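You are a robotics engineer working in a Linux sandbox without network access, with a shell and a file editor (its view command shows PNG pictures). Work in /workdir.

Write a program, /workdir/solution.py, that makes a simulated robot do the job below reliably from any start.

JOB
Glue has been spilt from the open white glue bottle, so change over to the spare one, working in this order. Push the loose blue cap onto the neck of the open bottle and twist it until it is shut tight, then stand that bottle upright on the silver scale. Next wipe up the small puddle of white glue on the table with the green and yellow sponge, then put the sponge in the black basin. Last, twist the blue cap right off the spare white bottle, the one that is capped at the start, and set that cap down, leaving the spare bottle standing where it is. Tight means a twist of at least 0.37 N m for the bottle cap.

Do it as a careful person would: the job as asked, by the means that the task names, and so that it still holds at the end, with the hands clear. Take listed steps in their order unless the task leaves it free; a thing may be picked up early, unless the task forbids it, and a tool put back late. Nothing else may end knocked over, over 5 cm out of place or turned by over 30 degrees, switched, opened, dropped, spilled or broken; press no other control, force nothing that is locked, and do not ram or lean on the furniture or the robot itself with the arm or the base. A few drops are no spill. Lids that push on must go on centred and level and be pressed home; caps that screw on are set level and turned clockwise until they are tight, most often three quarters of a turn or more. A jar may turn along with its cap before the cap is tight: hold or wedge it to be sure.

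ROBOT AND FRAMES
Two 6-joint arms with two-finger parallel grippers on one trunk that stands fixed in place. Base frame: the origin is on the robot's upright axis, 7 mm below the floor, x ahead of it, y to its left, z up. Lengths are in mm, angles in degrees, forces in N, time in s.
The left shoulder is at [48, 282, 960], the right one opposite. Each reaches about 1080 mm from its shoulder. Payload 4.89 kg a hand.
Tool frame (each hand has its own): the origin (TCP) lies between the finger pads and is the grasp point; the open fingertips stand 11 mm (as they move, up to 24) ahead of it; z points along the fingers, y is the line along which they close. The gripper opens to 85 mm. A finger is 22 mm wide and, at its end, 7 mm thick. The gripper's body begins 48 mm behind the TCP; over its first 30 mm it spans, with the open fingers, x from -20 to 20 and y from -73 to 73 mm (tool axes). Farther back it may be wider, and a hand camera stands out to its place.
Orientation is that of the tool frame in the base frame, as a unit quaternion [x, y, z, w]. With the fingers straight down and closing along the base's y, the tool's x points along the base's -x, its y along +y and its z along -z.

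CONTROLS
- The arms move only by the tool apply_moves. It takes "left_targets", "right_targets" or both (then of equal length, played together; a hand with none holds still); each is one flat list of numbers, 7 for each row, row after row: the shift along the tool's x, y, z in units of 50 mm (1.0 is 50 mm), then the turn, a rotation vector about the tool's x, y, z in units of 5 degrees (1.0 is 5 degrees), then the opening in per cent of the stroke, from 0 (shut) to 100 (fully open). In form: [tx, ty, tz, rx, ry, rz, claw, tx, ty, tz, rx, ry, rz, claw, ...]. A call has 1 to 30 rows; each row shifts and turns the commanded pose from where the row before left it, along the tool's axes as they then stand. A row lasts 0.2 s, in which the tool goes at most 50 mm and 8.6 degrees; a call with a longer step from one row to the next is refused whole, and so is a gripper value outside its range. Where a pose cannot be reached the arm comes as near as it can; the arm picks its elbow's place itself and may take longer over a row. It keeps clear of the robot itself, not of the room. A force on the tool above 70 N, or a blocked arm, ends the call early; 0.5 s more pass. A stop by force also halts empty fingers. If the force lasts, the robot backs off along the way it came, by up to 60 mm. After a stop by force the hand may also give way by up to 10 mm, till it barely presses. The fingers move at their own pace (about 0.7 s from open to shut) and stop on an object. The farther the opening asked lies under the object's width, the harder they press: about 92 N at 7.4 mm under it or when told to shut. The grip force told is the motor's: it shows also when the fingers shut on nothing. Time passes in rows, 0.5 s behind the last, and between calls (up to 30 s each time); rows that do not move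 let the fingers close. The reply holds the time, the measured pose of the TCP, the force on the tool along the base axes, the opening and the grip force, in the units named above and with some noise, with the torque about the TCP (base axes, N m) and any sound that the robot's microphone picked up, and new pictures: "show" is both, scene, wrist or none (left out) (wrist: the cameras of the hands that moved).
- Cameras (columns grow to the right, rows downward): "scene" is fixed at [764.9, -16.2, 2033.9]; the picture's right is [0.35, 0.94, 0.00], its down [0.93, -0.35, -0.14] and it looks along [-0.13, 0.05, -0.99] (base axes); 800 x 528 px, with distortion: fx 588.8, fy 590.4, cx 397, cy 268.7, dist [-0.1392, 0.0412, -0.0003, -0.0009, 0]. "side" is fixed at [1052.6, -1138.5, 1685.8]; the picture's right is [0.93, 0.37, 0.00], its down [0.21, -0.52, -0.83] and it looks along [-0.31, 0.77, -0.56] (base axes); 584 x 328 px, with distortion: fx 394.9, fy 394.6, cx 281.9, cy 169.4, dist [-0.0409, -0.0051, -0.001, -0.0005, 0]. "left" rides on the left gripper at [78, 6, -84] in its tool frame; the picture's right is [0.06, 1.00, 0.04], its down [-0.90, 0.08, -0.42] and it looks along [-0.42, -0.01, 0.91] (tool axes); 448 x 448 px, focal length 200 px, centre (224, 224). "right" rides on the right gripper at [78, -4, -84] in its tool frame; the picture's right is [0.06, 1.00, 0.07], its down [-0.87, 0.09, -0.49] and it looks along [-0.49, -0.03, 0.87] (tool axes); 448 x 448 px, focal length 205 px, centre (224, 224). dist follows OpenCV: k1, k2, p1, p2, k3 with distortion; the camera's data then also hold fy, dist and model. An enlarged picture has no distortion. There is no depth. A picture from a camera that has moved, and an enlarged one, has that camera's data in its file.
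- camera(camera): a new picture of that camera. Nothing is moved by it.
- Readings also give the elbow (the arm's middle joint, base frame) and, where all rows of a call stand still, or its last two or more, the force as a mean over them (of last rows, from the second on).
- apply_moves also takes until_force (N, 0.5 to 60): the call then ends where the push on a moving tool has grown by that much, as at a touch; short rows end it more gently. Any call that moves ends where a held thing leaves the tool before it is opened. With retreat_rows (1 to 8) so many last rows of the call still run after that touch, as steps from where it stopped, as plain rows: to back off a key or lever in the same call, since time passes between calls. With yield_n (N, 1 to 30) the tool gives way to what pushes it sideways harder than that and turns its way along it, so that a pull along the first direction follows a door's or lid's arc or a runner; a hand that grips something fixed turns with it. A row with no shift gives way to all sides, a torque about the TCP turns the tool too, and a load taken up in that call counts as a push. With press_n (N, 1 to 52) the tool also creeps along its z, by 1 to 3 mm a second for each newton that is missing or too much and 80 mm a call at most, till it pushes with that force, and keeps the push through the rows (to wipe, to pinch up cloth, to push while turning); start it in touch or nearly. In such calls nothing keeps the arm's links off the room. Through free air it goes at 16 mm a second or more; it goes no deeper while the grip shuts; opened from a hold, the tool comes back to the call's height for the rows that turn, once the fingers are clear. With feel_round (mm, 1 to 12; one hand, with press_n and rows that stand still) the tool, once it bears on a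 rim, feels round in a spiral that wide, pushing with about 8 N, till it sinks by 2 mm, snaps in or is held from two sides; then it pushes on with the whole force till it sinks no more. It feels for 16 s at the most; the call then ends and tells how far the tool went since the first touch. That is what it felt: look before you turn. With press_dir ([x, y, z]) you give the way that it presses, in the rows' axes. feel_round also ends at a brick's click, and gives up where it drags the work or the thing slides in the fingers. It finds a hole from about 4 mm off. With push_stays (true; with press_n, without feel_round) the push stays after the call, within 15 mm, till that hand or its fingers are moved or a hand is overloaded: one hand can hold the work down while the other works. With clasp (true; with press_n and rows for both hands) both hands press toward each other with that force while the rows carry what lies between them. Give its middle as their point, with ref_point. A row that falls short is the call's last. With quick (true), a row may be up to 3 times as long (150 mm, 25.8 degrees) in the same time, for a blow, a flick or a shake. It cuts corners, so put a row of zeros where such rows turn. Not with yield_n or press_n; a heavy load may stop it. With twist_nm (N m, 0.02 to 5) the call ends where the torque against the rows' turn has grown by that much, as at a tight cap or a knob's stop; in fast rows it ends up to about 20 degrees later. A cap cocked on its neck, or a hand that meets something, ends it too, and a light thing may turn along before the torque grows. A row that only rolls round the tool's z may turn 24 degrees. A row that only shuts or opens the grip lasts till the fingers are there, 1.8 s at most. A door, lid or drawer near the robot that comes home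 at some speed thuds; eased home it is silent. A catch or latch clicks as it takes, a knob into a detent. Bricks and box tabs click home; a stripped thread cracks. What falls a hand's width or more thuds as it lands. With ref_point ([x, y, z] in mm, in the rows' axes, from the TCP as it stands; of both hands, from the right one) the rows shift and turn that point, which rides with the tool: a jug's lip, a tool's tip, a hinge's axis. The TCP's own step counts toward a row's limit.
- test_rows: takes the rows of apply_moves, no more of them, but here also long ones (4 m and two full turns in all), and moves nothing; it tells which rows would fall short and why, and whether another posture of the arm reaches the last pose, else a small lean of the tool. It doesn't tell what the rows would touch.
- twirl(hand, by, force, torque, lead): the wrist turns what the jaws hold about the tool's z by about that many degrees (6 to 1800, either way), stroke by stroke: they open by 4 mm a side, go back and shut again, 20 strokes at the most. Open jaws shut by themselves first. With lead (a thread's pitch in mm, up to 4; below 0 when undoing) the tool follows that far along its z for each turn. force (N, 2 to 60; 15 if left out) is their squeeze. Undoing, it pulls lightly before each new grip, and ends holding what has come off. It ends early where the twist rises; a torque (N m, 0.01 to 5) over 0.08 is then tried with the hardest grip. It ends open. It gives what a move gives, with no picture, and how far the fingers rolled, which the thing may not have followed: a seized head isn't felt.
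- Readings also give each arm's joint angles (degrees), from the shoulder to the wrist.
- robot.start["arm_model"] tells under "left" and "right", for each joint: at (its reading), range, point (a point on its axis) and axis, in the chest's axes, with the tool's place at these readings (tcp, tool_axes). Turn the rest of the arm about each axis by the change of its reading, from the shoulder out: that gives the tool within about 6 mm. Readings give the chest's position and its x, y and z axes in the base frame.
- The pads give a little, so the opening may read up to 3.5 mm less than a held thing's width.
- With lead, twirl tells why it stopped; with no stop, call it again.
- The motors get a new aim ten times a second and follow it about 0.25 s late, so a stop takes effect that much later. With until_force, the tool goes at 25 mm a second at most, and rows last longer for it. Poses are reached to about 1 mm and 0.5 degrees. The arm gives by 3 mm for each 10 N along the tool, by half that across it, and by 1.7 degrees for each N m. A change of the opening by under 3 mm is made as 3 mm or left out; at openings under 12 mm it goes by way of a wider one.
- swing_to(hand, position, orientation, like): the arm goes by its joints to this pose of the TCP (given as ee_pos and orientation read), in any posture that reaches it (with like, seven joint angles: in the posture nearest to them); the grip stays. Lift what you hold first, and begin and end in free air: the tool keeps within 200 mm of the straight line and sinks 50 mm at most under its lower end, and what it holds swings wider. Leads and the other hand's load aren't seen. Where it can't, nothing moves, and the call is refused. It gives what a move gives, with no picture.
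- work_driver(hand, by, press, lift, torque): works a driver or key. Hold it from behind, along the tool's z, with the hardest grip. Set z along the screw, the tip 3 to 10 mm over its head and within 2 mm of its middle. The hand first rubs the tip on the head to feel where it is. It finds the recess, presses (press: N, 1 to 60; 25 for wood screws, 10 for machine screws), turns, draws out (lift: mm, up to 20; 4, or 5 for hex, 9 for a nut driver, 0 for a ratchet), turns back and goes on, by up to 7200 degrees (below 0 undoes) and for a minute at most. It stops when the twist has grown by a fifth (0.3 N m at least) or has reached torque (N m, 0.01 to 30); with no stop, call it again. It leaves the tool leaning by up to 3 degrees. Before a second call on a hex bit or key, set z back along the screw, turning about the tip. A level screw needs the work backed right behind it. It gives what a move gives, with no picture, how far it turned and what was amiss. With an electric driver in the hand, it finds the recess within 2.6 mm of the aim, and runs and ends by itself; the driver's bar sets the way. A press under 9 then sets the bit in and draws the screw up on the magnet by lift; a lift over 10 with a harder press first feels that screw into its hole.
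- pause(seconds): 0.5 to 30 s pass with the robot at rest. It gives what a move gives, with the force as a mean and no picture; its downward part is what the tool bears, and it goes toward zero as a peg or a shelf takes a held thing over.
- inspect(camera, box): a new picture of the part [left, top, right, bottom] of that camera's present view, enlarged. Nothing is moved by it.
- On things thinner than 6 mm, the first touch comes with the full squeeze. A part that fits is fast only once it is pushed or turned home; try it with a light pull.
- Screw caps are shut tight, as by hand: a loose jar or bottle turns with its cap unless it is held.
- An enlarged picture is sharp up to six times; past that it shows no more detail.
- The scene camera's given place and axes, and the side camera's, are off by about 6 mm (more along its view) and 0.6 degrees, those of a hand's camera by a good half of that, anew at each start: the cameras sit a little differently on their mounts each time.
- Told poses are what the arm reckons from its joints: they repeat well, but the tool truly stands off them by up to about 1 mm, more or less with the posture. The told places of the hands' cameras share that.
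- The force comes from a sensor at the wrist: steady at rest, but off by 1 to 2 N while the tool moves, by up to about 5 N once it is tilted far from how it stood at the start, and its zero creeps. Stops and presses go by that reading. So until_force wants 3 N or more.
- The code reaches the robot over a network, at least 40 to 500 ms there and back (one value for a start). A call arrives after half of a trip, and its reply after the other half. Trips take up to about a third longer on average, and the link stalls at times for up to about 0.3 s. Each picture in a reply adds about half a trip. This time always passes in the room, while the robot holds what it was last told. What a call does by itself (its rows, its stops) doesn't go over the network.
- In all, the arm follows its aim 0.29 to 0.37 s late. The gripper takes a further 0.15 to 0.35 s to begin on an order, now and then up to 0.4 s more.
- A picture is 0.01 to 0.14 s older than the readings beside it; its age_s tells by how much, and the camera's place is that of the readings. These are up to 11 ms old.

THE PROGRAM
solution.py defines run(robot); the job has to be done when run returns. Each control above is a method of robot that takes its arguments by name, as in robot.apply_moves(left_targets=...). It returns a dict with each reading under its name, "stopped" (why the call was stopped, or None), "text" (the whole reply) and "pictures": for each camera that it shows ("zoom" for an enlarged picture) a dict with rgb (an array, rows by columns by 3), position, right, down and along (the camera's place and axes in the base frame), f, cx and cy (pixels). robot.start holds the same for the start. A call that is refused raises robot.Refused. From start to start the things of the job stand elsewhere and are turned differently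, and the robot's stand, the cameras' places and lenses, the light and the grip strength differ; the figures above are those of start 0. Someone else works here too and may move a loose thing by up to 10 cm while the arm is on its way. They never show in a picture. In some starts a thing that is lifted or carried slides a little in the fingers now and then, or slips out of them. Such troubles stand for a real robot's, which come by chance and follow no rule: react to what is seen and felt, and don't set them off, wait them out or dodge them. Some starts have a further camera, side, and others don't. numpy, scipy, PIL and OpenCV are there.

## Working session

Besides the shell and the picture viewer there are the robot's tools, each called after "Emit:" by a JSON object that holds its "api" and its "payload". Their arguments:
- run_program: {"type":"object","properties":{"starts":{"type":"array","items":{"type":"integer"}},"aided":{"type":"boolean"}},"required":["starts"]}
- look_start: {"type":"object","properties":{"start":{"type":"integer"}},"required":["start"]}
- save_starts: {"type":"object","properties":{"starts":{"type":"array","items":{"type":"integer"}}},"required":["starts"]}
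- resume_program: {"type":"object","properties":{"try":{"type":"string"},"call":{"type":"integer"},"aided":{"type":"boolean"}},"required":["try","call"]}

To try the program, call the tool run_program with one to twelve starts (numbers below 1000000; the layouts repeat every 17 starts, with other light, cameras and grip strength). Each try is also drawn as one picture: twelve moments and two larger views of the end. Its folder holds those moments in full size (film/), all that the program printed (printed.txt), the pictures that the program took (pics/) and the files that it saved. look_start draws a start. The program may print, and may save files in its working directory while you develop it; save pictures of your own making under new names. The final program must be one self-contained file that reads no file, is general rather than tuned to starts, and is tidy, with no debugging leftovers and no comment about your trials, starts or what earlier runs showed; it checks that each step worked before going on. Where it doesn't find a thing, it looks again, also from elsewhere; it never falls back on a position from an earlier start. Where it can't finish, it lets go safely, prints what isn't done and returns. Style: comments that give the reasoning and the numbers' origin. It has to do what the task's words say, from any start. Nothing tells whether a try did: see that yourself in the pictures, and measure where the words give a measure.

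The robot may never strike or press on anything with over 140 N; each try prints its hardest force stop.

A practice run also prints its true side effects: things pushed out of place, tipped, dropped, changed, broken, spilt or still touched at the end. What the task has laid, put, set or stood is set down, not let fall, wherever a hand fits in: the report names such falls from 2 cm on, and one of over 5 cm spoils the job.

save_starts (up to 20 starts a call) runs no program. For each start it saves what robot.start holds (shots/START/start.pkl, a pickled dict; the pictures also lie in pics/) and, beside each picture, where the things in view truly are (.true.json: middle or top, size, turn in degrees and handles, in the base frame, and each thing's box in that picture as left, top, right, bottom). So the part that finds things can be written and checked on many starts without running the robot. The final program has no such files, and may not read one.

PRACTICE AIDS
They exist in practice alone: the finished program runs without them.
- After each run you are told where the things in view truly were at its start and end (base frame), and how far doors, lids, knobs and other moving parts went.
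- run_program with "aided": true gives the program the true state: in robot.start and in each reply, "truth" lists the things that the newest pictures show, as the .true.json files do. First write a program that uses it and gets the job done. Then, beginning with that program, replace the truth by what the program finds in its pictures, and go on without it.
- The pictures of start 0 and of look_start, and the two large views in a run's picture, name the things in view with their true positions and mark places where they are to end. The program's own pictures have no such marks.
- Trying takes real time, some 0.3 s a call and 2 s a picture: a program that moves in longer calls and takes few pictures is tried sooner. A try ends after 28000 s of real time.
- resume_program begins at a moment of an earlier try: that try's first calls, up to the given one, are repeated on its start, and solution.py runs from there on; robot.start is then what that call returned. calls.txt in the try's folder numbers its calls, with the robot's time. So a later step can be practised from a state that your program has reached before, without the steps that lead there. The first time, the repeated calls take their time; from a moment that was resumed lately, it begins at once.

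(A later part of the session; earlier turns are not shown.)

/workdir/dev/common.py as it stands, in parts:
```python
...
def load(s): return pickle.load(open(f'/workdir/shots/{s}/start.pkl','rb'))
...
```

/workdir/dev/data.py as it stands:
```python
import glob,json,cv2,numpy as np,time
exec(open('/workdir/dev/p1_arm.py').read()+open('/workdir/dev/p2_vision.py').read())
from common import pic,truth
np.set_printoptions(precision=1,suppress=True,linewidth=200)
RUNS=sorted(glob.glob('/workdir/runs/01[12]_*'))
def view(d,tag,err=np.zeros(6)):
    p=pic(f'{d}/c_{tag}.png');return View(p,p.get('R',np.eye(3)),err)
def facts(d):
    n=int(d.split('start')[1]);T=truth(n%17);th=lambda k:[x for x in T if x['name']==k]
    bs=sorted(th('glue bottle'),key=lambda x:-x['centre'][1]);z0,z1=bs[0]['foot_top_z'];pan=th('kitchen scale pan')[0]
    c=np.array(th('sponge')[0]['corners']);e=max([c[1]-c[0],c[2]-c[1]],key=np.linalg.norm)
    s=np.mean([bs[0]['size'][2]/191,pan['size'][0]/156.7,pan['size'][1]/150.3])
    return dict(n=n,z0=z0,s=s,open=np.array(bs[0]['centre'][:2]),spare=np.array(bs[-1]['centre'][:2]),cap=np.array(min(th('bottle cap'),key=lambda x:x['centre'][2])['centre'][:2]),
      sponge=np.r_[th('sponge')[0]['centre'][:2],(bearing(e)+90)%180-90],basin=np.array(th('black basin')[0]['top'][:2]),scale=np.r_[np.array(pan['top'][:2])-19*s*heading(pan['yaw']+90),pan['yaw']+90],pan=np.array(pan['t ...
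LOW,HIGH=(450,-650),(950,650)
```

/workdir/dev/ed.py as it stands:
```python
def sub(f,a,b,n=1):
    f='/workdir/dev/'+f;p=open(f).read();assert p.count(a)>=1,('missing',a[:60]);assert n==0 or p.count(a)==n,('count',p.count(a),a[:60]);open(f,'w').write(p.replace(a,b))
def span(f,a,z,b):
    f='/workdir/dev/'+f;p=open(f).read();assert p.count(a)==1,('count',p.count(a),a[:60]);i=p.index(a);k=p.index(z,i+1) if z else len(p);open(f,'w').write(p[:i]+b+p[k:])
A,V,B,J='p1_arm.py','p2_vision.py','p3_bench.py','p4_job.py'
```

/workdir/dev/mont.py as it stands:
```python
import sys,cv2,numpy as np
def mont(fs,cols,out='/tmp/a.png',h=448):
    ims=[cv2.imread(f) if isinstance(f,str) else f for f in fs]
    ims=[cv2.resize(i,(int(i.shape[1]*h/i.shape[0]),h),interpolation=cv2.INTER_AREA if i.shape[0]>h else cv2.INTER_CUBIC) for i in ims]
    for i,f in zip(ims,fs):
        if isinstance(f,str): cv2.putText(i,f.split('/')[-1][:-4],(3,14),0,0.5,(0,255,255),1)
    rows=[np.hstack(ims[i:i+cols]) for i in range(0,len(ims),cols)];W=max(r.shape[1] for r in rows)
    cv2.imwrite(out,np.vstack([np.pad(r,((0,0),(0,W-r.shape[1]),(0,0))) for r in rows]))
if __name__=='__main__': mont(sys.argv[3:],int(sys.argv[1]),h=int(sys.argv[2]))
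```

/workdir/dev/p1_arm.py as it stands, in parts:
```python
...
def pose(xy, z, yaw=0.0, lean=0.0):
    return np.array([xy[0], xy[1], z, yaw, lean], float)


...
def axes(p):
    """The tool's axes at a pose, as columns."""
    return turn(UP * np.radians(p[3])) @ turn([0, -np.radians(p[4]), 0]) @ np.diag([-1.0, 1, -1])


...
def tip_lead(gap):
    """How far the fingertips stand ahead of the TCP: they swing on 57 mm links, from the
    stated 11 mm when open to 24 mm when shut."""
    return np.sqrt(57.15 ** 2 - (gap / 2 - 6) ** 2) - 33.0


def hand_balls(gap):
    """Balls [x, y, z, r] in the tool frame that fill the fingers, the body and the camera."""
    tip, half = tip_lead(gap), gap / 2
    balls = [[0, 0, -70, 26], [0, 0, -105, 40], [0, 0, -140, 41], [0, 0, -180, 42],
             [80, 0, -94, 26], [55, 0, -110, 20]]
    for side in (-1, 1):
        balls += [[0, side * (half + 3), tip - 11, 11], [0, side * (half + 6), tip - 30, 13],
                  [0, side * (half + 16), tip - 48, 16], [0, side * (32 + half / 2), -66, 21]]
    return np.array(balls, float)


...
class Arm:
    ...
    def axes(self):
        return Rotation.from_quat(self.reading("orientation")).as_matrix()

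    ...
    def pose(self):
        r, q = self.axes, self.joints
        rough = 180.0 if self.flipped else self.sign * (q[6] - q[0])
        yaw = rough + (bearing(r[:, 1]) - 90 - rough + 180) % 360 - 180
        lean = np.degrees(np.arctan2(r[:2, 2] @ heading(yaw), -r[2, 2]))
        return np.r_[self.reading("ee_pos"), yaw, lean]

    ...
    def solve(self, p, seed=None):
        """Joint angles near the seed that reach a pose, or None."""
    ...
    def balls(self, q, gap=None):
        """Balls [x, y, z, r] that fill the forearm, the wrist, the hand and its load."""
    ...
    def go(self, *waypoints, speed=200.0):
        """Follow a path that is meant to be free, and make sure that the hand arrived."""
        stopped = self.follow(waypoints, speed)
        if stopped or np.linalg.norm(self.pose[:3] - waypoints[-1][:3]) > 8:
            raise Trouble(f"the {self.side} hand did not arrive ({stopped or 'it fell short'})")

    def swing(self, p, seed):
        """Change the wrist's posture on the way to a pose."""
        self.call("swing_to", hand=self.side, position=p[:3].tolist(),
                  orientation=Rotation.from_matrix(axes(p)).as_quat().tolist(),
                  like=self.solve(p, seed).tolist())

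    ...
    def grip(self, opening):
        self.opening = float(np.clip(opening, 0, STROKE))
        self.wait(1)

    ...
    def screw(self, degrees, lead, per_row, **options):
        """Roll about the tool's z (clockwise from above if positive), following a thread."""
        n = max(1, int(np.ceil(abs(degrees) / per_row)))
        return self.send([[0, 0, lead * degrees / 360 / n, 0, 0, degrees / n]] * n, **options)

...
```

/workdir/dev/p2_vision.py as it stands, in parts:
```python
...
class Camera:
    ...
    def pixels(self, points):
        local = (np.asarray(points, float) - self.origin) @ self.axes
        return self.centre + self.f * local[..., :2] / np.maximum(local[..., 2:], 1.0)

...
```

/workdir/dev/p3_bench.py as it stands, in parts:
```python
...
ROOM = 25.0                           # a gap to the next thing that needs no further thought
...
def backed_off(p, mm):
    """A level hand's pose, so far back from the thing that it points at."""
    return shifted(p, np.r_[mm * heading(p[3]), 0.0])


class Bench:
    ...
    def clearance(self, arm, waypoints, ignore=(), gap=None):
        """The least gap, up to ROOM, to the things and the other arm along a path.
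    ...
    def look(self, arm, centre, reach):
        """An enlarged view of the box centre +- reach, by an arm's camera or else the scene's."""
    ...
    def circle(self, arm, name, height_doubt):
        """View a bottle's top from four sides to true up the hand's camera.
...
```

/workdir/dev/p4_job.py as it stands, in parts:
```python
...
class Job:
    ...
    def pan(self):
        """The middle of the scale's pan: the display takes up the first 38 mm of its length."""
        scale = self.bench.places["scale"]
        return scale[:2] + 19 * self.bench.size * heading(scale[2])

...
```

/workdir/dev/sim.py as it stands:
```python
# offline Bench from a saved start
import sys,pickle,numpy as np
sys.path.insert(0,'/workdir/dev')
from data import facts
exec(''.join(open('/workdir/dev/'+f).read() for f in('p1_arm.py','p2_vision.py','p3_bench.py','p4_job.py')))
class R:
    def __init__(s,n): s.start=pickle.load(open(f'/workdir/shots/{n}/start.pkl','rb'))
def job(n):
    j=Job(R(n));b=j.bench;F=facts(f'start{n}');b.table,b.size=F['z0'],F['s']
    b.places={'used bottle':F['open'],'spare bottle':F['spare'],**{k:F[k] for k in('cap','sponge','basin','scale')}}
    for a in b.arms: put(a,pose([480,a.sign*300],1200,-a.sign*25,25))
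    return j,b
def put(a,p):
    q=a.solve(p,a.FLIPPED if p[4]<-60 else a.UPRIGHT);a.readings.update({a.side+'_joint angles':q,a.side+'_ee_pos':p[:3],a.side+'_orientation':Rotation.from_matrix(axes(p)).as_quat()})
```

```bash
cd /workdir && awk '/seat_cap/{f=1} /survey/&&f{n++} n>2{exit} f{print}' runs/015_start8/log.txt | grep -v 'pic z' | cut -c1-200 | awk 'NR<42 || NR>100' | head -80; ls runs/015_start8/z0[56]*png
```

```text
 [60] seat_cap L used bottle
     truth[62] bottle cap [760.0, 45.0, 1030.0] 48.0 0
  [62] touch_down 1011.7 force=5
     say: stopped in row 10 (left hand): the force on the tool changed by as much as was asked
      truth[63] bottle cap [760.0, 45.0, 1013.0] 48.0 0
   -> True
   = p[ 759.8   45.8 1029.9  144.5   -0.2] F[ 0.5 -0.9  0.8] Mz 0.01 gap 41.6 ff 86.6 t 111.5
    say: the left tool went since the first touch: [-1.6, 0.9, -10.2] | stopped in row 3 (left hand): it sank and bears again, or is held from two sides
     truth[64] bottle cap [758.0, 46.0, 1003.0] 48.0 0
 [64] tighten L
  [64] screw 230.0 4.0 8 press_n=8 twist_nm=0.3
     say: left hand out of reach, approached as far as the arm can: row 6 (row 6: the arm would meet the robot's body; short by 0.0 mm and 3.0 degrees)
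      truth[65] bottle cap [758.0, 46.0, 1003.0] 4.0 0
   = p[ 758.3   47.  1019.4  100.3   -0.2] F[0.5 0.2 7.2] Mz 0.02 gap 41.6 ff 86.2 t 119.5
  [65] screw 185.6 4.0 8 press_n=8 twist_nm=0.3
     say: left hand out of reach, approached as far as the arm can: row 1 (row 1: the arm would meet the robot's body; short by 0.0 mm and 8.0 degrees)
   = p[ 758.4   47.  1019.4  100.1   -0.2] F[ 0.3 -0.2  7.4] Mz -0.01 gap 41.6 ff 86.6 t 120.4
  [66] screw 175.6 4.0 8 press_n=8 twist_nm=0.3
     say: left hand out of reach, approached as far as the arm can: row 1 (row 1: the arm would meet the robot's body; short by 0.0 mm and 8.0 degrees)
   = p[ 758.4   47.1 1019.4  100.1   -0.2] F[0.  0.1 8.1] Mz -0.01 gap 41.6 ff 86.0 t 121.4
  [67] screw 165.6 4.0 8 press_n=8 twist_nm=0.3
     say: left hand out of reach, approached as far as the arm can: row 1 (row 1: the arm would meet the robot's body; short by 0.0 mm and 8.0 degrees)
      truth[68] bottle cap [758.0, 46.0, 1003.0] 3.0 0
   = p[ 758.5   47.1 1019.4  100.1   -0.2] F[0.  0.6 8.5] Mz -0.02 gap 41.6 ff 86.1 t 122.3
  [68] screw 155.6 4.0 8 press_n=8 twist_nm=0.3
     say: left hand out of reach, approached as far as the arm can: row 1 (row 1: the arm would meet the robot's body; short by 0.0 mm and 8.0 degrees)
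   = p[ 758.5   47.2 1019.4  100.1   -0.2] F[1.  0.9 8.2] Mz -0.01 gap 41.6 ff 86.4 t 123.2
  [69] screw 145.6 4.0 8 press_n=8 twist_nm=0.3
     say: left hand out of reach, approached as far as the arm can: row 1 (row 1: the arm would meet the robot's body; short by 0.0 mm and 8.0 degrees)
   = p[ 758.5   47.2 1019.4  100.1   -0.2] F[0.2 0.9 9.1] Mz -0.02 gap 41.6 ff 86.0 t 124.2
  [70] screw 135.6 4.0 8 press_n=8 twist_nm=0.3
     say: left hand out of reach, approached as far as the arm can: row 1 (row 1: the arm would meet the robot's body; short by 0.0 mm and 8.0 degrees)
   = p[ 758.4   47.4 1019.4  100.1   -0.2] F[1.  1.3 7.1] Mz -0.02 gap 41.6 ff 86.5 t 125.1
  [71] screw 125.6 4.0 8 press_n=8 twist_nm=0.3
     say: left hand out of reach, approached as far as the arm can: row 1 (row 1: the arm would meet the robot's body; short by 0.0 mm and 8.0 degrees)
   = p[ 758.4   47.4 1019.4  100.1   -0.2] F[1.7 0.9 6.8] Mz -0.02 gap 41.6 ff 86.5 t 126.1
  [72] screw 115.6 4.0 8 press_n=8 twist_nm=0.3
     say: left hand out of reach, approached as far as the arm can: row 1 (row 1: the arm would meet the robot's body; short by 0.0 mm and 8.0 degrees)
   = p[ 758.4   47.4 1019.4  100.1   -0.2] F[1.2 1.1 6.6] Mz -0.03 gap 41.6 ff 86.5 t 127.0
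  [73] screw 105.6 4.0 8 press_n=8 twist_nm=0.3
     say: left hand out of reach, approached as far as the arm can: row 1 (row 1: the arm would meet the robot's body; short by 0.0 mm and 8.0 degrees)
     say: left hand out of reach, approached as far as the arm can: row 1 (row 1: the arm would meet the robot's body; short by 0.0 mm and 2.0 degrees)
   = p[ 758.3   47.4 1019.4  100.1   -0.2] F[0.  1.  7.7] Mz 0.0 gap 41.6 ff 85.8 t 146.9
  [94] screw 45 4.0 1.5 press_n=8 twist_nm=0.3
     say: left hand out of reach, approached as far as the arm can: row 1 (row 1: the arm would meet the robot's body; short by 0.0 mm and 2.0 degrees)
   = p[ 758.3   47.4 1019.4  100.1   -0.2] F[0.3 0.8 7.6] Mz -0.01 gap 41.6 ff 85.9 t 147.8
  [95] screw 45 4.0 1.5 press_n=8 twist_nm=0.3
     say: left hand out of reach, approached as far as the arm can: row 1 (row 1: the arm would meet the robot's body; short by 0.0 mm and 2.0 degrees)
   = p[ 758.3   47.4 1019.4  100.1   -0.2] F[0.1 1.5 7.9] Mz -0.01 gap 41.6 ff 86.4 t 148.8
  [96] screw 45 4.0 1.5 press_n=8 twist_nm=0.3
     say: left hand out of reach, approached as far as the arm can: row 1 (row 1: the arm would meet the robot's body; short by 0.0 mm and 2.0 degrees)
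   = p[ 758.3   47.4 1019.4  100.1   -0.2] F[0.3 0.7 7.9] Mz -0.01 gap 41.6 ff 85.9 t 149.7
  [97] screw 45 4.0 1.5 press_n=8 twist_nm=0.3
     say: left hand out of reach, approached as far as the arm can: row 1 (row 1: the arm would meet the robot's body; short by 0.0 mm and 2.0 degrees)
   = p[ 758.3   47.4 1019.4  100.1   -0.2] F[0.9 0.6 7.6] Mz 0.0 gap 41.6 ff 86.3 t 150.7
  [98] screw 45 4.0 1.5 press_n=8 twist_nm=0.3
     say: left hand out of reach, approached as far as the arm can: row 1 (row 1: the arm would meet the robot's body; short by 0.0 mm and 2.0 degrees)
   = p[ 758.3   47.3 1019.4  100.1   -0.2] F[0.4 0.5 8.7] Mz 0.0 gap 41.6 ff 86.4 t 151.6
  [99] screw 45 4.0 1.5 press_n=8 twist_nm=0.3
     say: left hand out of reach, approached as far as the arm can: row 1 (row 1: the arm would meet the robot's body; short by 0.0 mm and 2.0 degrees)
   = p[ 758.4   47.3 1019.4  100.1   -0.2] F[1.5 1.2 7. ] Mz -0.01 gap 41.6 ff 86.3 t 152.5
  [100] screw 45 4.0 1.5 press_n=8 twist_nm=0.3
     say: left hand out of reach, approached as far as the arm can: row 1 (row 1: the arm would meet the robot's body; short by 0.0 mm and 2.0 degrees)
   = p[ 758.4   47.3 1019.4  100.1   -0.2] F[1.9 0.5 6.7] Mz -0.02 gap 41.6 ff 86.3 t 153.4
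  [101] screw 45 4.0 1.5 press_n=8 twist_nm=0.3
     say: left hand out of reach, approached as far as the arm can: row 1 (row 1: the arm would meet the robot's body; short by 0.0 mm and 2.0 degrees)
   = p[ 758.3   47.4 1019.3  100.1   -0.2] F[0.3 0.8 9.3] Mz 0.0 gap 41.6 ff 86.0 t 154.4
  [102] screw 45 4.0 1.5 press_n=8 twist_nm=0.3
     say: left hand out of reach, approached as far as the arm can: row 1 (row 1: the arm would meet the robot's body; short by 0.0 mm and 2.0 degrees)
   = p[ 758.3   47.4 1019.4  100.1   -0.2] F[1.  1.7 7.3] Mz -0.01 gap 41.6 ff 86.2 t 155.3
  [103] screw 45 4.0 1.5 press_n=8 twist_nm=0.3
     say: left hand out of reach, approached as far as the arm can: row 1 (row 1: the arm would meet the robot's body; short by 0.0 mm and 2.0 degrees)
   = p[ 758.3   47.4 1019.3  100.1   -0.2] F[0.5 1.5 7.6] Mz -0.01 gap 41.6 ff 86.7 t 156.3
  [104] screw 45 4.0 1.5 press_n=8 twist_nm=0.3
     say: left hand out of reach, approached as far as the arm can: row 1 (row 1: the arm would meet the robot's body; short by 0.0 mm and 2.0 degrees)
   = p[ 758.3   47.4 1019.4  100.1   -0.2] F[0.6 1.5 7.6] Mz 0.0 gap 41.6 ff 85.9 t 157.2
  [105] screw 45 4.0 1.5 press_n=8 twist_nm=0.3
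     say: left hand out of reach, approached as far as the arm can: row 1 (row 1: the arm would meet the robot's body; short by 0.0 mm and 2.0 degrees)
   = p[ 758.3   47.4 1019.4  100.1   -0.2] F[0.9 0.9 6.8] Mz 0.0 gap 41.6 ff 86.6 t 158.1
  [106] screw 45 4.0 1.5 press_n=8 twist_nm=0.3
runs/015_start8/z051_left.png
runs/015_start8/z054_left.png
runs/015_start8/z056_left.png
runs/015_start8/z058_left.png
runs/015_start8/z060_left.png
runs/015_start8/z061_left.png
```

```bash
cd /workdir && awk '/unscrew/{f=1} f{print}' runs/015_start4/log.txt | grep -v 'pic z\| = p' | cut -c1-190 | head -42
```

```text
  [208] unscrew R spare bottle
   [208] grip 62.0
   [210] touch_down 1007.1 force=6 speed=25
    -> False
   [211] grip_cap R cap
    [211] grip 0
   [212] screw -20 4.0 2
       truth[213] bottle cap [799.0, -14.0, 992.0] -179.0 0
   [213] screw -313.4 4.0 8
       truth[214] bottle cap [799.0, -15.0, 995.0] 56.0 0
       truth[215] glue bottle [798.0, -14.0, 902.0] 161.0 0
       truth[215] bottle cap [799.0, -14.0, 996.0] 134.0 0
      truth[216] bottle cap [799.0, -14.0, 1010.0] 134.0 0
   [216] lift R cap w42.0 h24.2 10
       truth[217] bottle cap [799.0, -14.0, 1021.0] 134.0 1
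  [217] release_bottle L
   [217] grip 85.0
       truth[218] bottle cap [799.0, -14.0, 1021.0] 134.0 0
   [219] travel L [ 540.   220.  1153.6  155.   -82. ]
   [220] swing [ 480.  300. 1200.  -25.   25.] (10,0,0,85,85,90,10)
  [221] put_aside R
   [221] plan_landing R [ 798.   -13.4 1034.3  189.8   -0.1] 42 24.2 62.0
    -> [722.   22.  830.5   0.    0. ]
   [221] carry R [722.   22.  830.5   0.    0. ] 0.0
    [221] travel R [722.   22.  845.5   0.    0. ] low=True
        truth[222] bottle cap [654.0, -39.0, 869.0] -18.0 0
        truth[223] glue bottle [809.0, -12.0, 902.0] 152.0 0
        truth[223] bottle cap [722.0, 23.0, 831.0] -56.0 0
   [223] set_down R
    [223] touch_down 818.5
       say: stopped in row 10 (right hand): the force on the tool changed by as much as was asked
        truth[224] bottle cap [722.0, 22.0, 815.0] -56.0 0
     -> True
    [224] grip 62.0
  [226] sight R cap 20
   -> [720.4  23.2]
 [227] survey used bottle spare bottle cap
  [227] travel R [ 480. -300. 1200.   25.   25.]
  [231] travel L [ 430.  420. 1230.  -25.   25.]
  [232] travel R [ 430. -420. 1230.   25.   25.]
  [236] travel L [ 500.  170. 1200.  -25.   25.]
  [237] travel R [ 500. -170. 1200.   25.   25.]
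```

```bash
cd /workdir && grep -c "meet the robot" runs/01[45]_*/log.txt; grep -A1 "plan_hold R used" runs/01[45]_start8/log.txt | grep -- '->'; cat dev/p1_arm.py dev/p2_vision.py dev/p3_bench.py > solution.py; cat >> solution.py <<'E'
import json
def run(robot):
    b=Bench(robot);b.table,b.size=822,1;L,R=b.arms
    for a in b.arms: a.go(pose([480,a.sign*300],1200,-a.sign*25,25))
    L.swing(pose([560,250],1120,90,-90),L.FLIPPED)
    R.grip(42)
    for yaw in (0,90,45):
        R.go(pose([560,-150],1080,yaw))
        v=b.look(L,[560,-150,1200],(150,0,150));im=np.clip(v.rgb**0.5*200,0,255).astype(np.uint8)[...,::-1].copy()
        for ball in R.balls(R.joints):
            u=v.pixels(ball[:3]);d=(ball[:3]-v.origin)@v.axes[:,2];cv2.circle(im,tuple(int(x) for x in u),int(ball[3]*v.f/d),(0,255,0),1)
        cv2.imwrite(f'h{yaw}.png',im)
    # probe guard
    R.go(pose([600,-100],1200,0))
    for pitch in (-82,-90):
      for dz in (140,130,120,110,100,90):
        try:
            R.go(pose([600,-100],1200,-60))
            L.go(backed_off(pose([600,-100],1200-dz,130,pitch),3))
        except Trouble as e: print(dz,e);continue
        r=robot.test_rows(right_targets=[0,0,0,0,0,-10/5,50]*23)
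        print(pitch,dz,r['text'][:130])
E
```

```text
runs/014_start0/log.txt:0
runs/014_start15/log.txt:0
runs/014_start4/log.txt:0
runs/014_start8/log.txt:0
runs/015_start4/log.txt:0
runs/015_start8/log.txt:105
runs/014_start8/log.txt-   -> [759.   47.5 915.3 165.  -82. ]
runs/014_start8/log.txt-   -> [757.9  46.4 915.3 165.  -82. ]
runs/015_start8/log.txt-   -> [759.   47.5 915.6 150.  -82. ]
runs/015_start8/log.txt-   -> [757.6  46.5 915.6 150.  -82. ]
```

Emit:
{"api": "run_program", "payload": {"starts": [0], "aided": true}}

```text
start 0: the program ran to its end; ended at 43 s after 35 calls; force stops 0; side effects: sponge was laid on the spill, not wiped over it; picture: runs/016_start0/film.png
truly, at the start (base frame, mm): glue bottle middle [795.0, 79.0, 918.0], turned 118.0 degrees; kitchen scale pan top [757.0, 370.0, 842.0], turned -83.0 degrees; sponge middle [667.0, -118.0, 839.0]; black basin top [729.0, -420.0, 826.0], turned -79.0 degrees; glue bottle middle [800.0, -118.0, 918.0], turned 16.0 degrees; kitchen scale tare button middle [654.0, 298.0, 843.0], slid to -0.0 (shut 0.0, open 2.0); bottle cap middle [643.0, 183.0, 831.0], turned -142.0 degrees
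truly, at the end (base frame, mm): glue bottle middle [795.0, 79.0, 918.0], turned 118.0 degrees; kitchen scale pan top [757.0, 370.0, 842.0], turned -83.0 degrees; sponge middle [667.0, -118.0, 839.0]; black basin top [729.0, -420.0, 826.0], turned -79.0 degrees; glue bottle middle [800.0, -118.0, 918.0], turned 16.0 degrees; bottle cap middle [800.0, -118.0, 1008.0], turned 16.0 degrees; bottle cap middle [643.0, 183.0, 831.0], turned -142.0 degrees; kitchen scale tare button middle [654.0, 298.0, 843.0], slid to -0.0 (shut 0.0, open 2.0); tuck flap middle [805.0, 271.0, 823.0], turned to 0.0 degrees (shut 0.0, open 90.0); kitchen scale middle [738.0, 368.0, 832.0], turned -83.0 degrees; lid panel middle [858.0, 306.0, 823.0], turned to 0.3 degrees (shut 0.0, open -90.0)
truly, parts that move: kitchen scale tare button slides from 0 (shut) to 2 (open) mm: -0 at the start, -0 to -0 on the way, -0 at the end; tuck flap turns from 0 (shut) to 90 (open) degrees: 0 at the start, 0 to 0 on the way, 0 at the end; lid panel turns from 0 (shut) to -90 (open) degrees: 0.3 at the start, 0.3 to 0.3 on the way, 0.3 at the end; outer dust flap turns from 0 (shut) to 90 (open) degrees: 0 at the start, 0 to 0 on the way, 0 at the end; outer side panel turns from 180 (shut) to 90 (open) degrees: 180.1 at the start, 180.1 to 180.1 on the way, 180.1 at the end; tuck flap turns from 0 (shut) to 90 (open) degrees: 0 at the start, 0 to 0 on the way, 0 at the end; tuck flap turns from 0 (shut) to 90 (open) degrees: 0 at the start, 0 to 0 on the way, 0 at the end; tuck flap turns from 0 (shut) to 90 (open) degrees: 0 at the start, 0 to 0 on the way, 0 at the end
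140 the left hand did not arrive (it fell short)
130 the left hand did not arrive (it fell short)
120 the left hand did not arrive (it fell short)
110 the left hand did not arrive (it fell short)
100 the left hand did not arrive (it fell short)
90 the left hand did not arrive (it fell short)
140 the left hand did not arrive (it fell short)
130 the left hand did not arrive (it fell short)
120 the left hand did not arrive (it fell short)
110 the left hand did not arrive (it fell short)
100 the left hand did not arrive (it fell short)
90 the left hand did not arrive (it fell short)
```

```bash
cd /workdir/runs/016_start0 && python3 ../../dev/mont.py 3 448 h0.png h45.png h90.png
```

```text
(no output)
```

View /tmp/a.png

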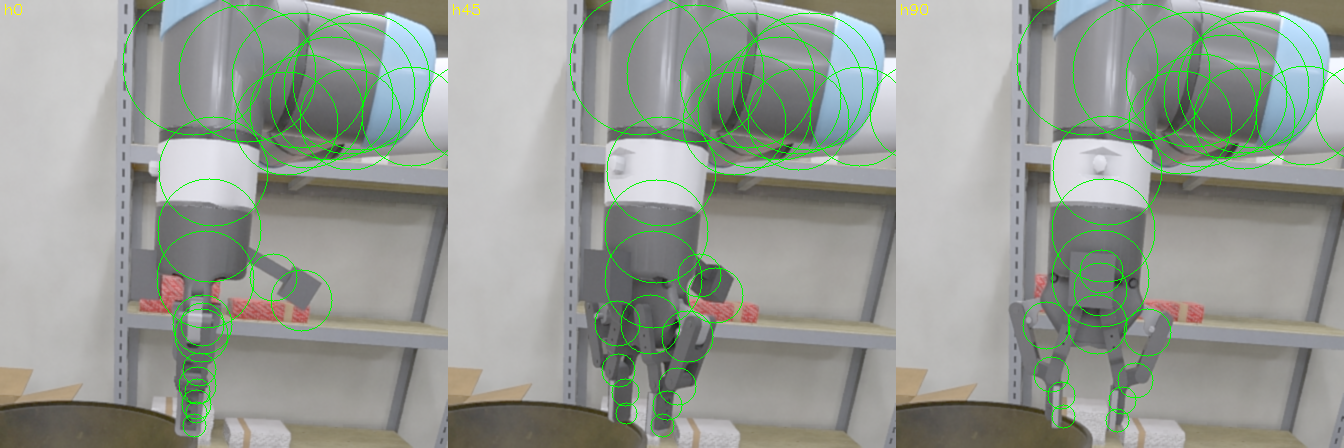

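```bash
cd /workdir/dev && python3 - <<'E'
from ed import *
span(A,'''    """Balls [x, y, z, r] in the tool frame that fill''','    return np.array(balls, float)','''    """Balls [x, y, z, r] in the tool frame that fill the hand."""
    tip, half = tip_lead(gap), gap / 2
    balls = [[0, 0, -70, 26], [0, 0, -110, 42], [0, 0, -145, 43], [0, 0, -185, 46],    # the body
             [80, 0, -94, 25], [55, 0, -110, 20]]                                      # the camera
    for side in (-1, 1):
        balls += [[0, side * (half + 3), tip - 10, 12], [0, side * (half + 7), tip - 30, 13],
                  [0, side * (half + 18), tip - 50, 17], [0, side * (44 + half / 4), -68, 21],
                  [-44, side * 9, -95, 17], [-44, side * 9, -118, 17]]    # a box opposite the camera
''')
E
cd ..; cat dev/p1_arm.py dev/p2_vision.py dev/p3_bench.py > solution.py; cat >> solution.py <<'E'
def run(robot):
    import pickle
    if 'arm_model' not in robot.start: robot.start['arm_model']=pickle.load(open('/workdir/shots/8/start.pkl','rb'))['arm_model']
    b=Bench(robot);b.table,b.size=815,1;L,R=b.arms
    def t(tag,rows):
        r=robot.test_rows(left_targets=rows);print(tag,r['text'][:110])
    print(L.joints,R.joints)
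    roll=[0,0,0,0,0,8/5,0]*29
    for up in (0,2,5,10,20,40): t(up,[0,0,-up/50,0,0,0,0]+roll)
    a,c=L.balls(L.joints),R.balls(R.joints);d=np.linalg.norm(a[:,None,:3]-c[:,:3],axis=2)-a[:,None,3]-c[:,3]
    print(d.min(),np.unravel_index(d.argmin(),d.shape),d[18:,18:].min(),d[:18,18:].min())
    L.screw(45,4,8)
    p=robot.inspect(camera='side',box=[100,0,420,240])['pictures']['zoom'];cv2.imwrite('s.png',p['rgb'][...,::-1])
    p=robot.camera(camera='scene')['pictures']['scene'];cv2.imwrite('t.png',p['rgb'][...,::-1])
E
```

```text
(no output)
```

Emit:
{"api": "resume_program", "payload": {"try": "015_start8", "call": 64, "aided": true}}

```text
start 8: the program ran to its end; ended at 120 s after 9 calls; force stops 0; side effects: glue bottle is still touched; glue bottle/cap is still touched; sponge was laid on the spill, not wiped over it; picture: runs/017_start8/film.png
truly, at the start (base frame, mm): glue bottle middle [757.0, 46.0, 910.0], turned -96.0 degrees; kitchen scale pan top [747.0, 389.0, 835.0], turned -110.0 degrees; sponge middle [604.0, -76.0, 833.0]; black basin top [659.0, -381.0, 819.0], turned -74.0 degrees; glue bottle middle [746.0, -67.0, 910.0], turned 170.0 degrees; bottle cap middle [746.0, -67.0, 1000.0], turned 170.0 degrees; basin middle [659.0, -381.0, 885.0], turned -74.0 degrees; crumpled tissue middle [618.0, -461.0, 832.0], turned -74.0 degrees; bottle cap middle [640.0, 237.0, 824.0], turned -112.0 degrees
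truly, at the end (base frame, mm): glue bottle middle [758.0, 46.0, 910.0], turned -96.0 degrees; kitchen scale pan top [747.0, 389.0, 835.0], turned -110.0 degrees; sponge middle [604.0, -76.0, 833.0]; black basin top [659.0, -381.0, 819.0], turned -74.0 degrees; glue bottle middle [746.0, -67.0, 910.0], turned 170.0 degrees; bottle cap middle [758.0, 46.0, 1003.0], turned 36.0 degrees; bottle cap middle [746.0, -67.0, 1000.0], turned 170.0 degrees; tuck flap middle [846.0, -13.0, 827.0], turned to 0.0 degrees (shut 0.0, open 90.0); tuck flap middle [849.0, -16.0, 829.0], turned to 0.0 degrees (shut 0.0, open 90.0); lid panel middle [909.0, -15.0, 828.0], turned to 0.2 degrees (shut 0.0, open -90.0); lid panel middle [913.0, -17.0, 829.0], turned to 0.1 degrees (shut 0.0, open -90.0); lid panel middle [917.0, -19.0, 826.0], turned to 0.1 degrees (shut 0.0, open -90.0); front panel middle [1008.0, -18.0, 828.0], turned to 180.0 degrees (shut 180.0, open 0.0); front panel middle [1011.0, -20.0, 829.0], turned to 180.1 degrees (shut 180.0, open 0.0); glued carton middle [974.0, -70.0, 824.0], turned -92.0 degrees; glued carton middle [979.0, -66.0, 822.0], turned -91.0 degrees
truly, parts that move: kitchen scale tare button slides from 0 (shut) to 2 (open) mm: -0 at the start, -0 to -0 on the way, -0 at the end; tuck flap turns from 0 (shut) to 90 (open) degrees: 0 at the start, 0 to 0 on the way, 0 at the end; tuck flap turns from 0 (shut) to 90 (open) degrees: 0 at the start, 0 to 0 on the way, 0 at the end; lid panel turns from 0 (shut) to -90 (open) degrees: 0.2 at the start, 0.2 to 0.2 on the way, 0.2 at the end; lid panel turns from 0 (shut) to -90 (open) degrees: 0.1 at the start, 0.1 to 0.1 on the way, 0.1 at the end; lid panel turns from 0 (shut) to -90 (open)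 degrees: 0.1 at the start, 0.1 to 0.1 on the way, 0.1 at the end; front panel turns from 180 (shut) to 0 (open) degrees: 180 at the start, 180 to 180 on the way, 180 at the end; front panel turns from 180 (shut) to 0 (open) degrees: 180.1 at the start, 180.1 to 180.1 on the way, 180.1 at the end
[ 18.4  42.6   0.   49.   91.7  89.9 163.1] [  40.3   71.3    0.    26.6  -15.3 -158.6   22.1]
0 left hand would fall short: row 8, 9, 10, 11, 12, 13, 14, 15, 16, 17, 18, 19, 20, 21, 22, 23, 24, 25, 26, 27, 
2 left hand would fall short: row 8, 9, 10, 11, 12, 13, 14, 15, 16, 17, 18, 19, 20, 21, 22, 23, 24, 25, 26, 27, 
5 left hand would fall short: row 8, 9, 10, 11, 12, 13, 14, 15, 16, 17, 18, 19, 20, 21, 22, 23, 24, 25, 26, 27, 
10 left hand would fall short: row 8, 9, 10, 11, 12, 13, 14, 15, 16, 17, 18, 19, 20, 21, 22, 23, 24, 25, 26, 27, 
20 left hand would fall short: row 9, 10, 11, 12, 13, 14, 15, 16, 17, 18, 19, 20, 21, 22, 23, 24, 25, 26, 27, 28,
40 every row is in reach
31.221277695402065 (np.int64(16), np.int64(24)) 115.87311768597522 31.221277695402065
```

```bash
cd /workdir/runs/017_start8 && python3 ../../dev/mont.py 2 420 s.png t.png
```

```text
(no output)
```

View /tmp/a.png

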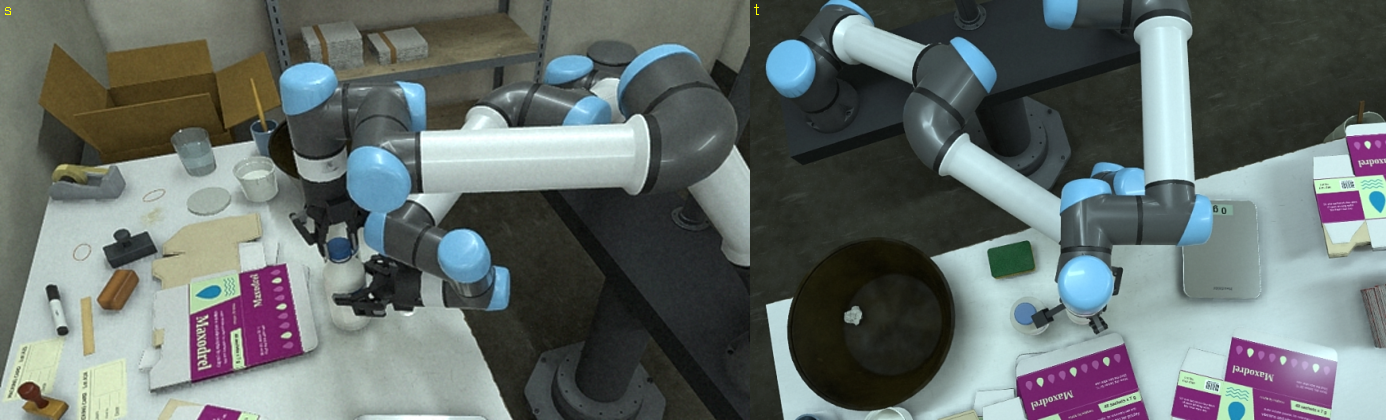

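```bash
cd /workdir/dev && python3 - <<'E'
from sim import *
j,b=job(8);a=b.right;xy=b.places['used bottle']
for way in range(-30,111,10):
    q=a.solve(pose(xy,915,180+way,-82),a.FLIPPED)
    if q is None: print(way,None,end=' | ');continue
    B=a.balls(q)[18:];print(way,int(q[5]),int(np.linalg.norm(B[:,:2]-xy,axis=1).min()),end=' | ')
print()
for n in range(17):
    j,b=job(n)
    for a,name in((b.right,'used bottle'),(b.left,'spare bottle')):
        if a is b.right: b.places.pop('cap')
        else: b.places['used bottle']=j.pan();b.places.pop('sponge')
        xy=b.places[name];s=''
        for way in range(-90,91,5):
            g=pose(xy,b.table+100*b.size,180+way,-82);r=b.clearance(a,[backed_off(g,110),g],[name],85);q=a.solve(g,a.FLIPPED)
            s+=' ' if r==-np.inf else 'f' if q[5]<-130 else '.' if r<5 else '#' if r==ROOM else str(int(r//5))
        print('%2d|%s|'%(n,s),end='  ')
    print()
E
```

```text
-30 -158 107 | -20 -147 126 | -10 -135 152 | 0 -123 183 | 10 -110 210 | 20 -96 224 | 30 -82 223 | 40 -68 219 | 50 -55 214 | 60 -42 211 | 70 -30 210 | 80 -19 211 | 90 -10 222 | 100 None | 110 None | 
 0|              ffff########432....... |   0|  ...2#############fff               |  
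 1|                 ff#############41.. |   1|  ...2############42fff              |  
 2|              fffff########4222......|   2|....4########43221.fffff             |  
 3|              fffff########311.......|   3|....########4321..fffff              |  
 4|                       ####31..      |   4|  ...2##############fffff            |  
 5|                fff##############3...|   5|  ...1#####4321....ff                |  
 6|             fffff#####4331..........|   6| ....3#########4432ffffff            |  
 7|              ffff###41............. |   7|..################fffff              |  
 8|            fffff1.................. |   8| ...1##############fffff             |  
 9|                 ff######1.......... |   9|....############432fffff             |  
10|               fffff############3....|  10| ......2###########fffff             |  
11|               ffff###########43.....|  11| ....##############fffff             |  
12|              ffff##############1....|  12|  ...3#############f                 |  
13|                  ff###########3.....|  13|   ....3#############fffff           |  
14|              ffff#######31......... |  14|...4##########4321fffff              |  
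15|                    21...........    |  15|   ....3##############fffff          |  
16|                  #######43321....   |  16| ...3##############fffff             |  
```

```bash
cd /workdir/runs/015_start4 && python3 ../../dev/mont.py 3 380 z229_scene.png z230_left.png z231_right.png; python3 -c "
import json;print([json.load(open(f))['f'] for f in('z229_scene.json','z230_left.json','z231_right.json')])"
```

```text
[541.8, 343.7, 345.6]
```

View /tmp/a.png

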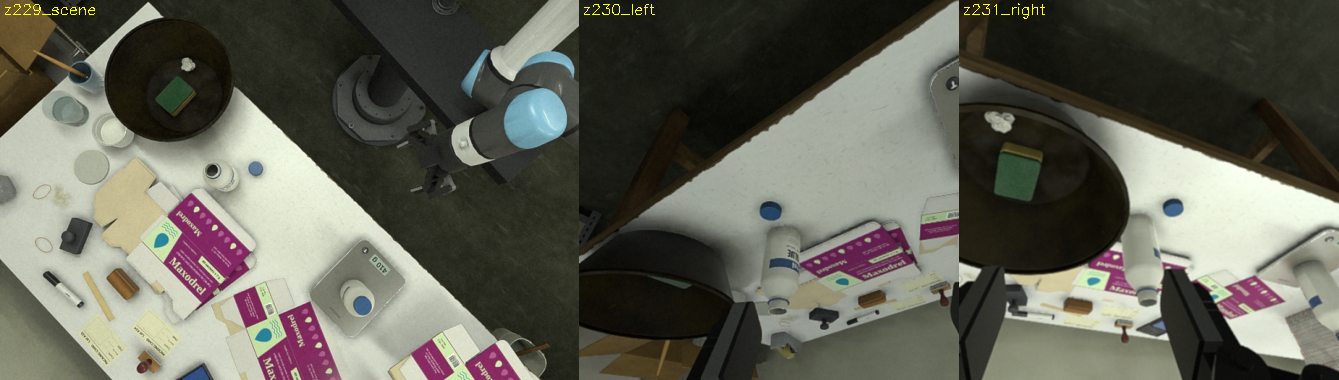

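```bash
cd /workdir && cat > dev/wipes.py <<'E'
import sys,re,glob,cv2
sys.path.insert(0,'/workdir/dev')
from mont import mont
def wipe_pics(d):
    L=open(d+'/log.txt').read().split('\n');out=[];on=False
    for i,l in enumerate(L):
        if '] wipe_up' in l: on=True
        if '] stow_sponge' in l: on=False
        if on and re.match(r' pic z\d+_(left|scene)',l): out.append((d+'/'+l.split()[1]+'.png',L[i+2].strip() if 'find_glue' in L[i+1] else ''))
    return out
if __name__=='__main__':
    ims=[]
    for d in sys.argv[3:]:
        P=wipe_pics(d);print(d,[p[1] for p in P])
        for f,t in P:
            im=cv2.imread(f);cv2.putText(im,d.split('/')[-1]+' '+f.split('/')[-1][:4],(3,24),0,0.8,(0,255,255),2);ims.append(im)
    mont(ims,int(sys.argv[1]),h=int(sys.argv[2]))
E
python3 dev/wipes.py 5 300 runs/014_start{0,4,8,15} runs/015_start4
```

```text
runs/014_start0 ['', '', '', '']
runs/014_start4 ['', '', '', '']
runs/014_start8 ['', '', '', '']
runs/014_start15 ['', '', '', '']
runs/015_start4 ['', '-> ([680.6  32.6],[679.3 186.2])', '-> ([679.3 186.5])', '']
```

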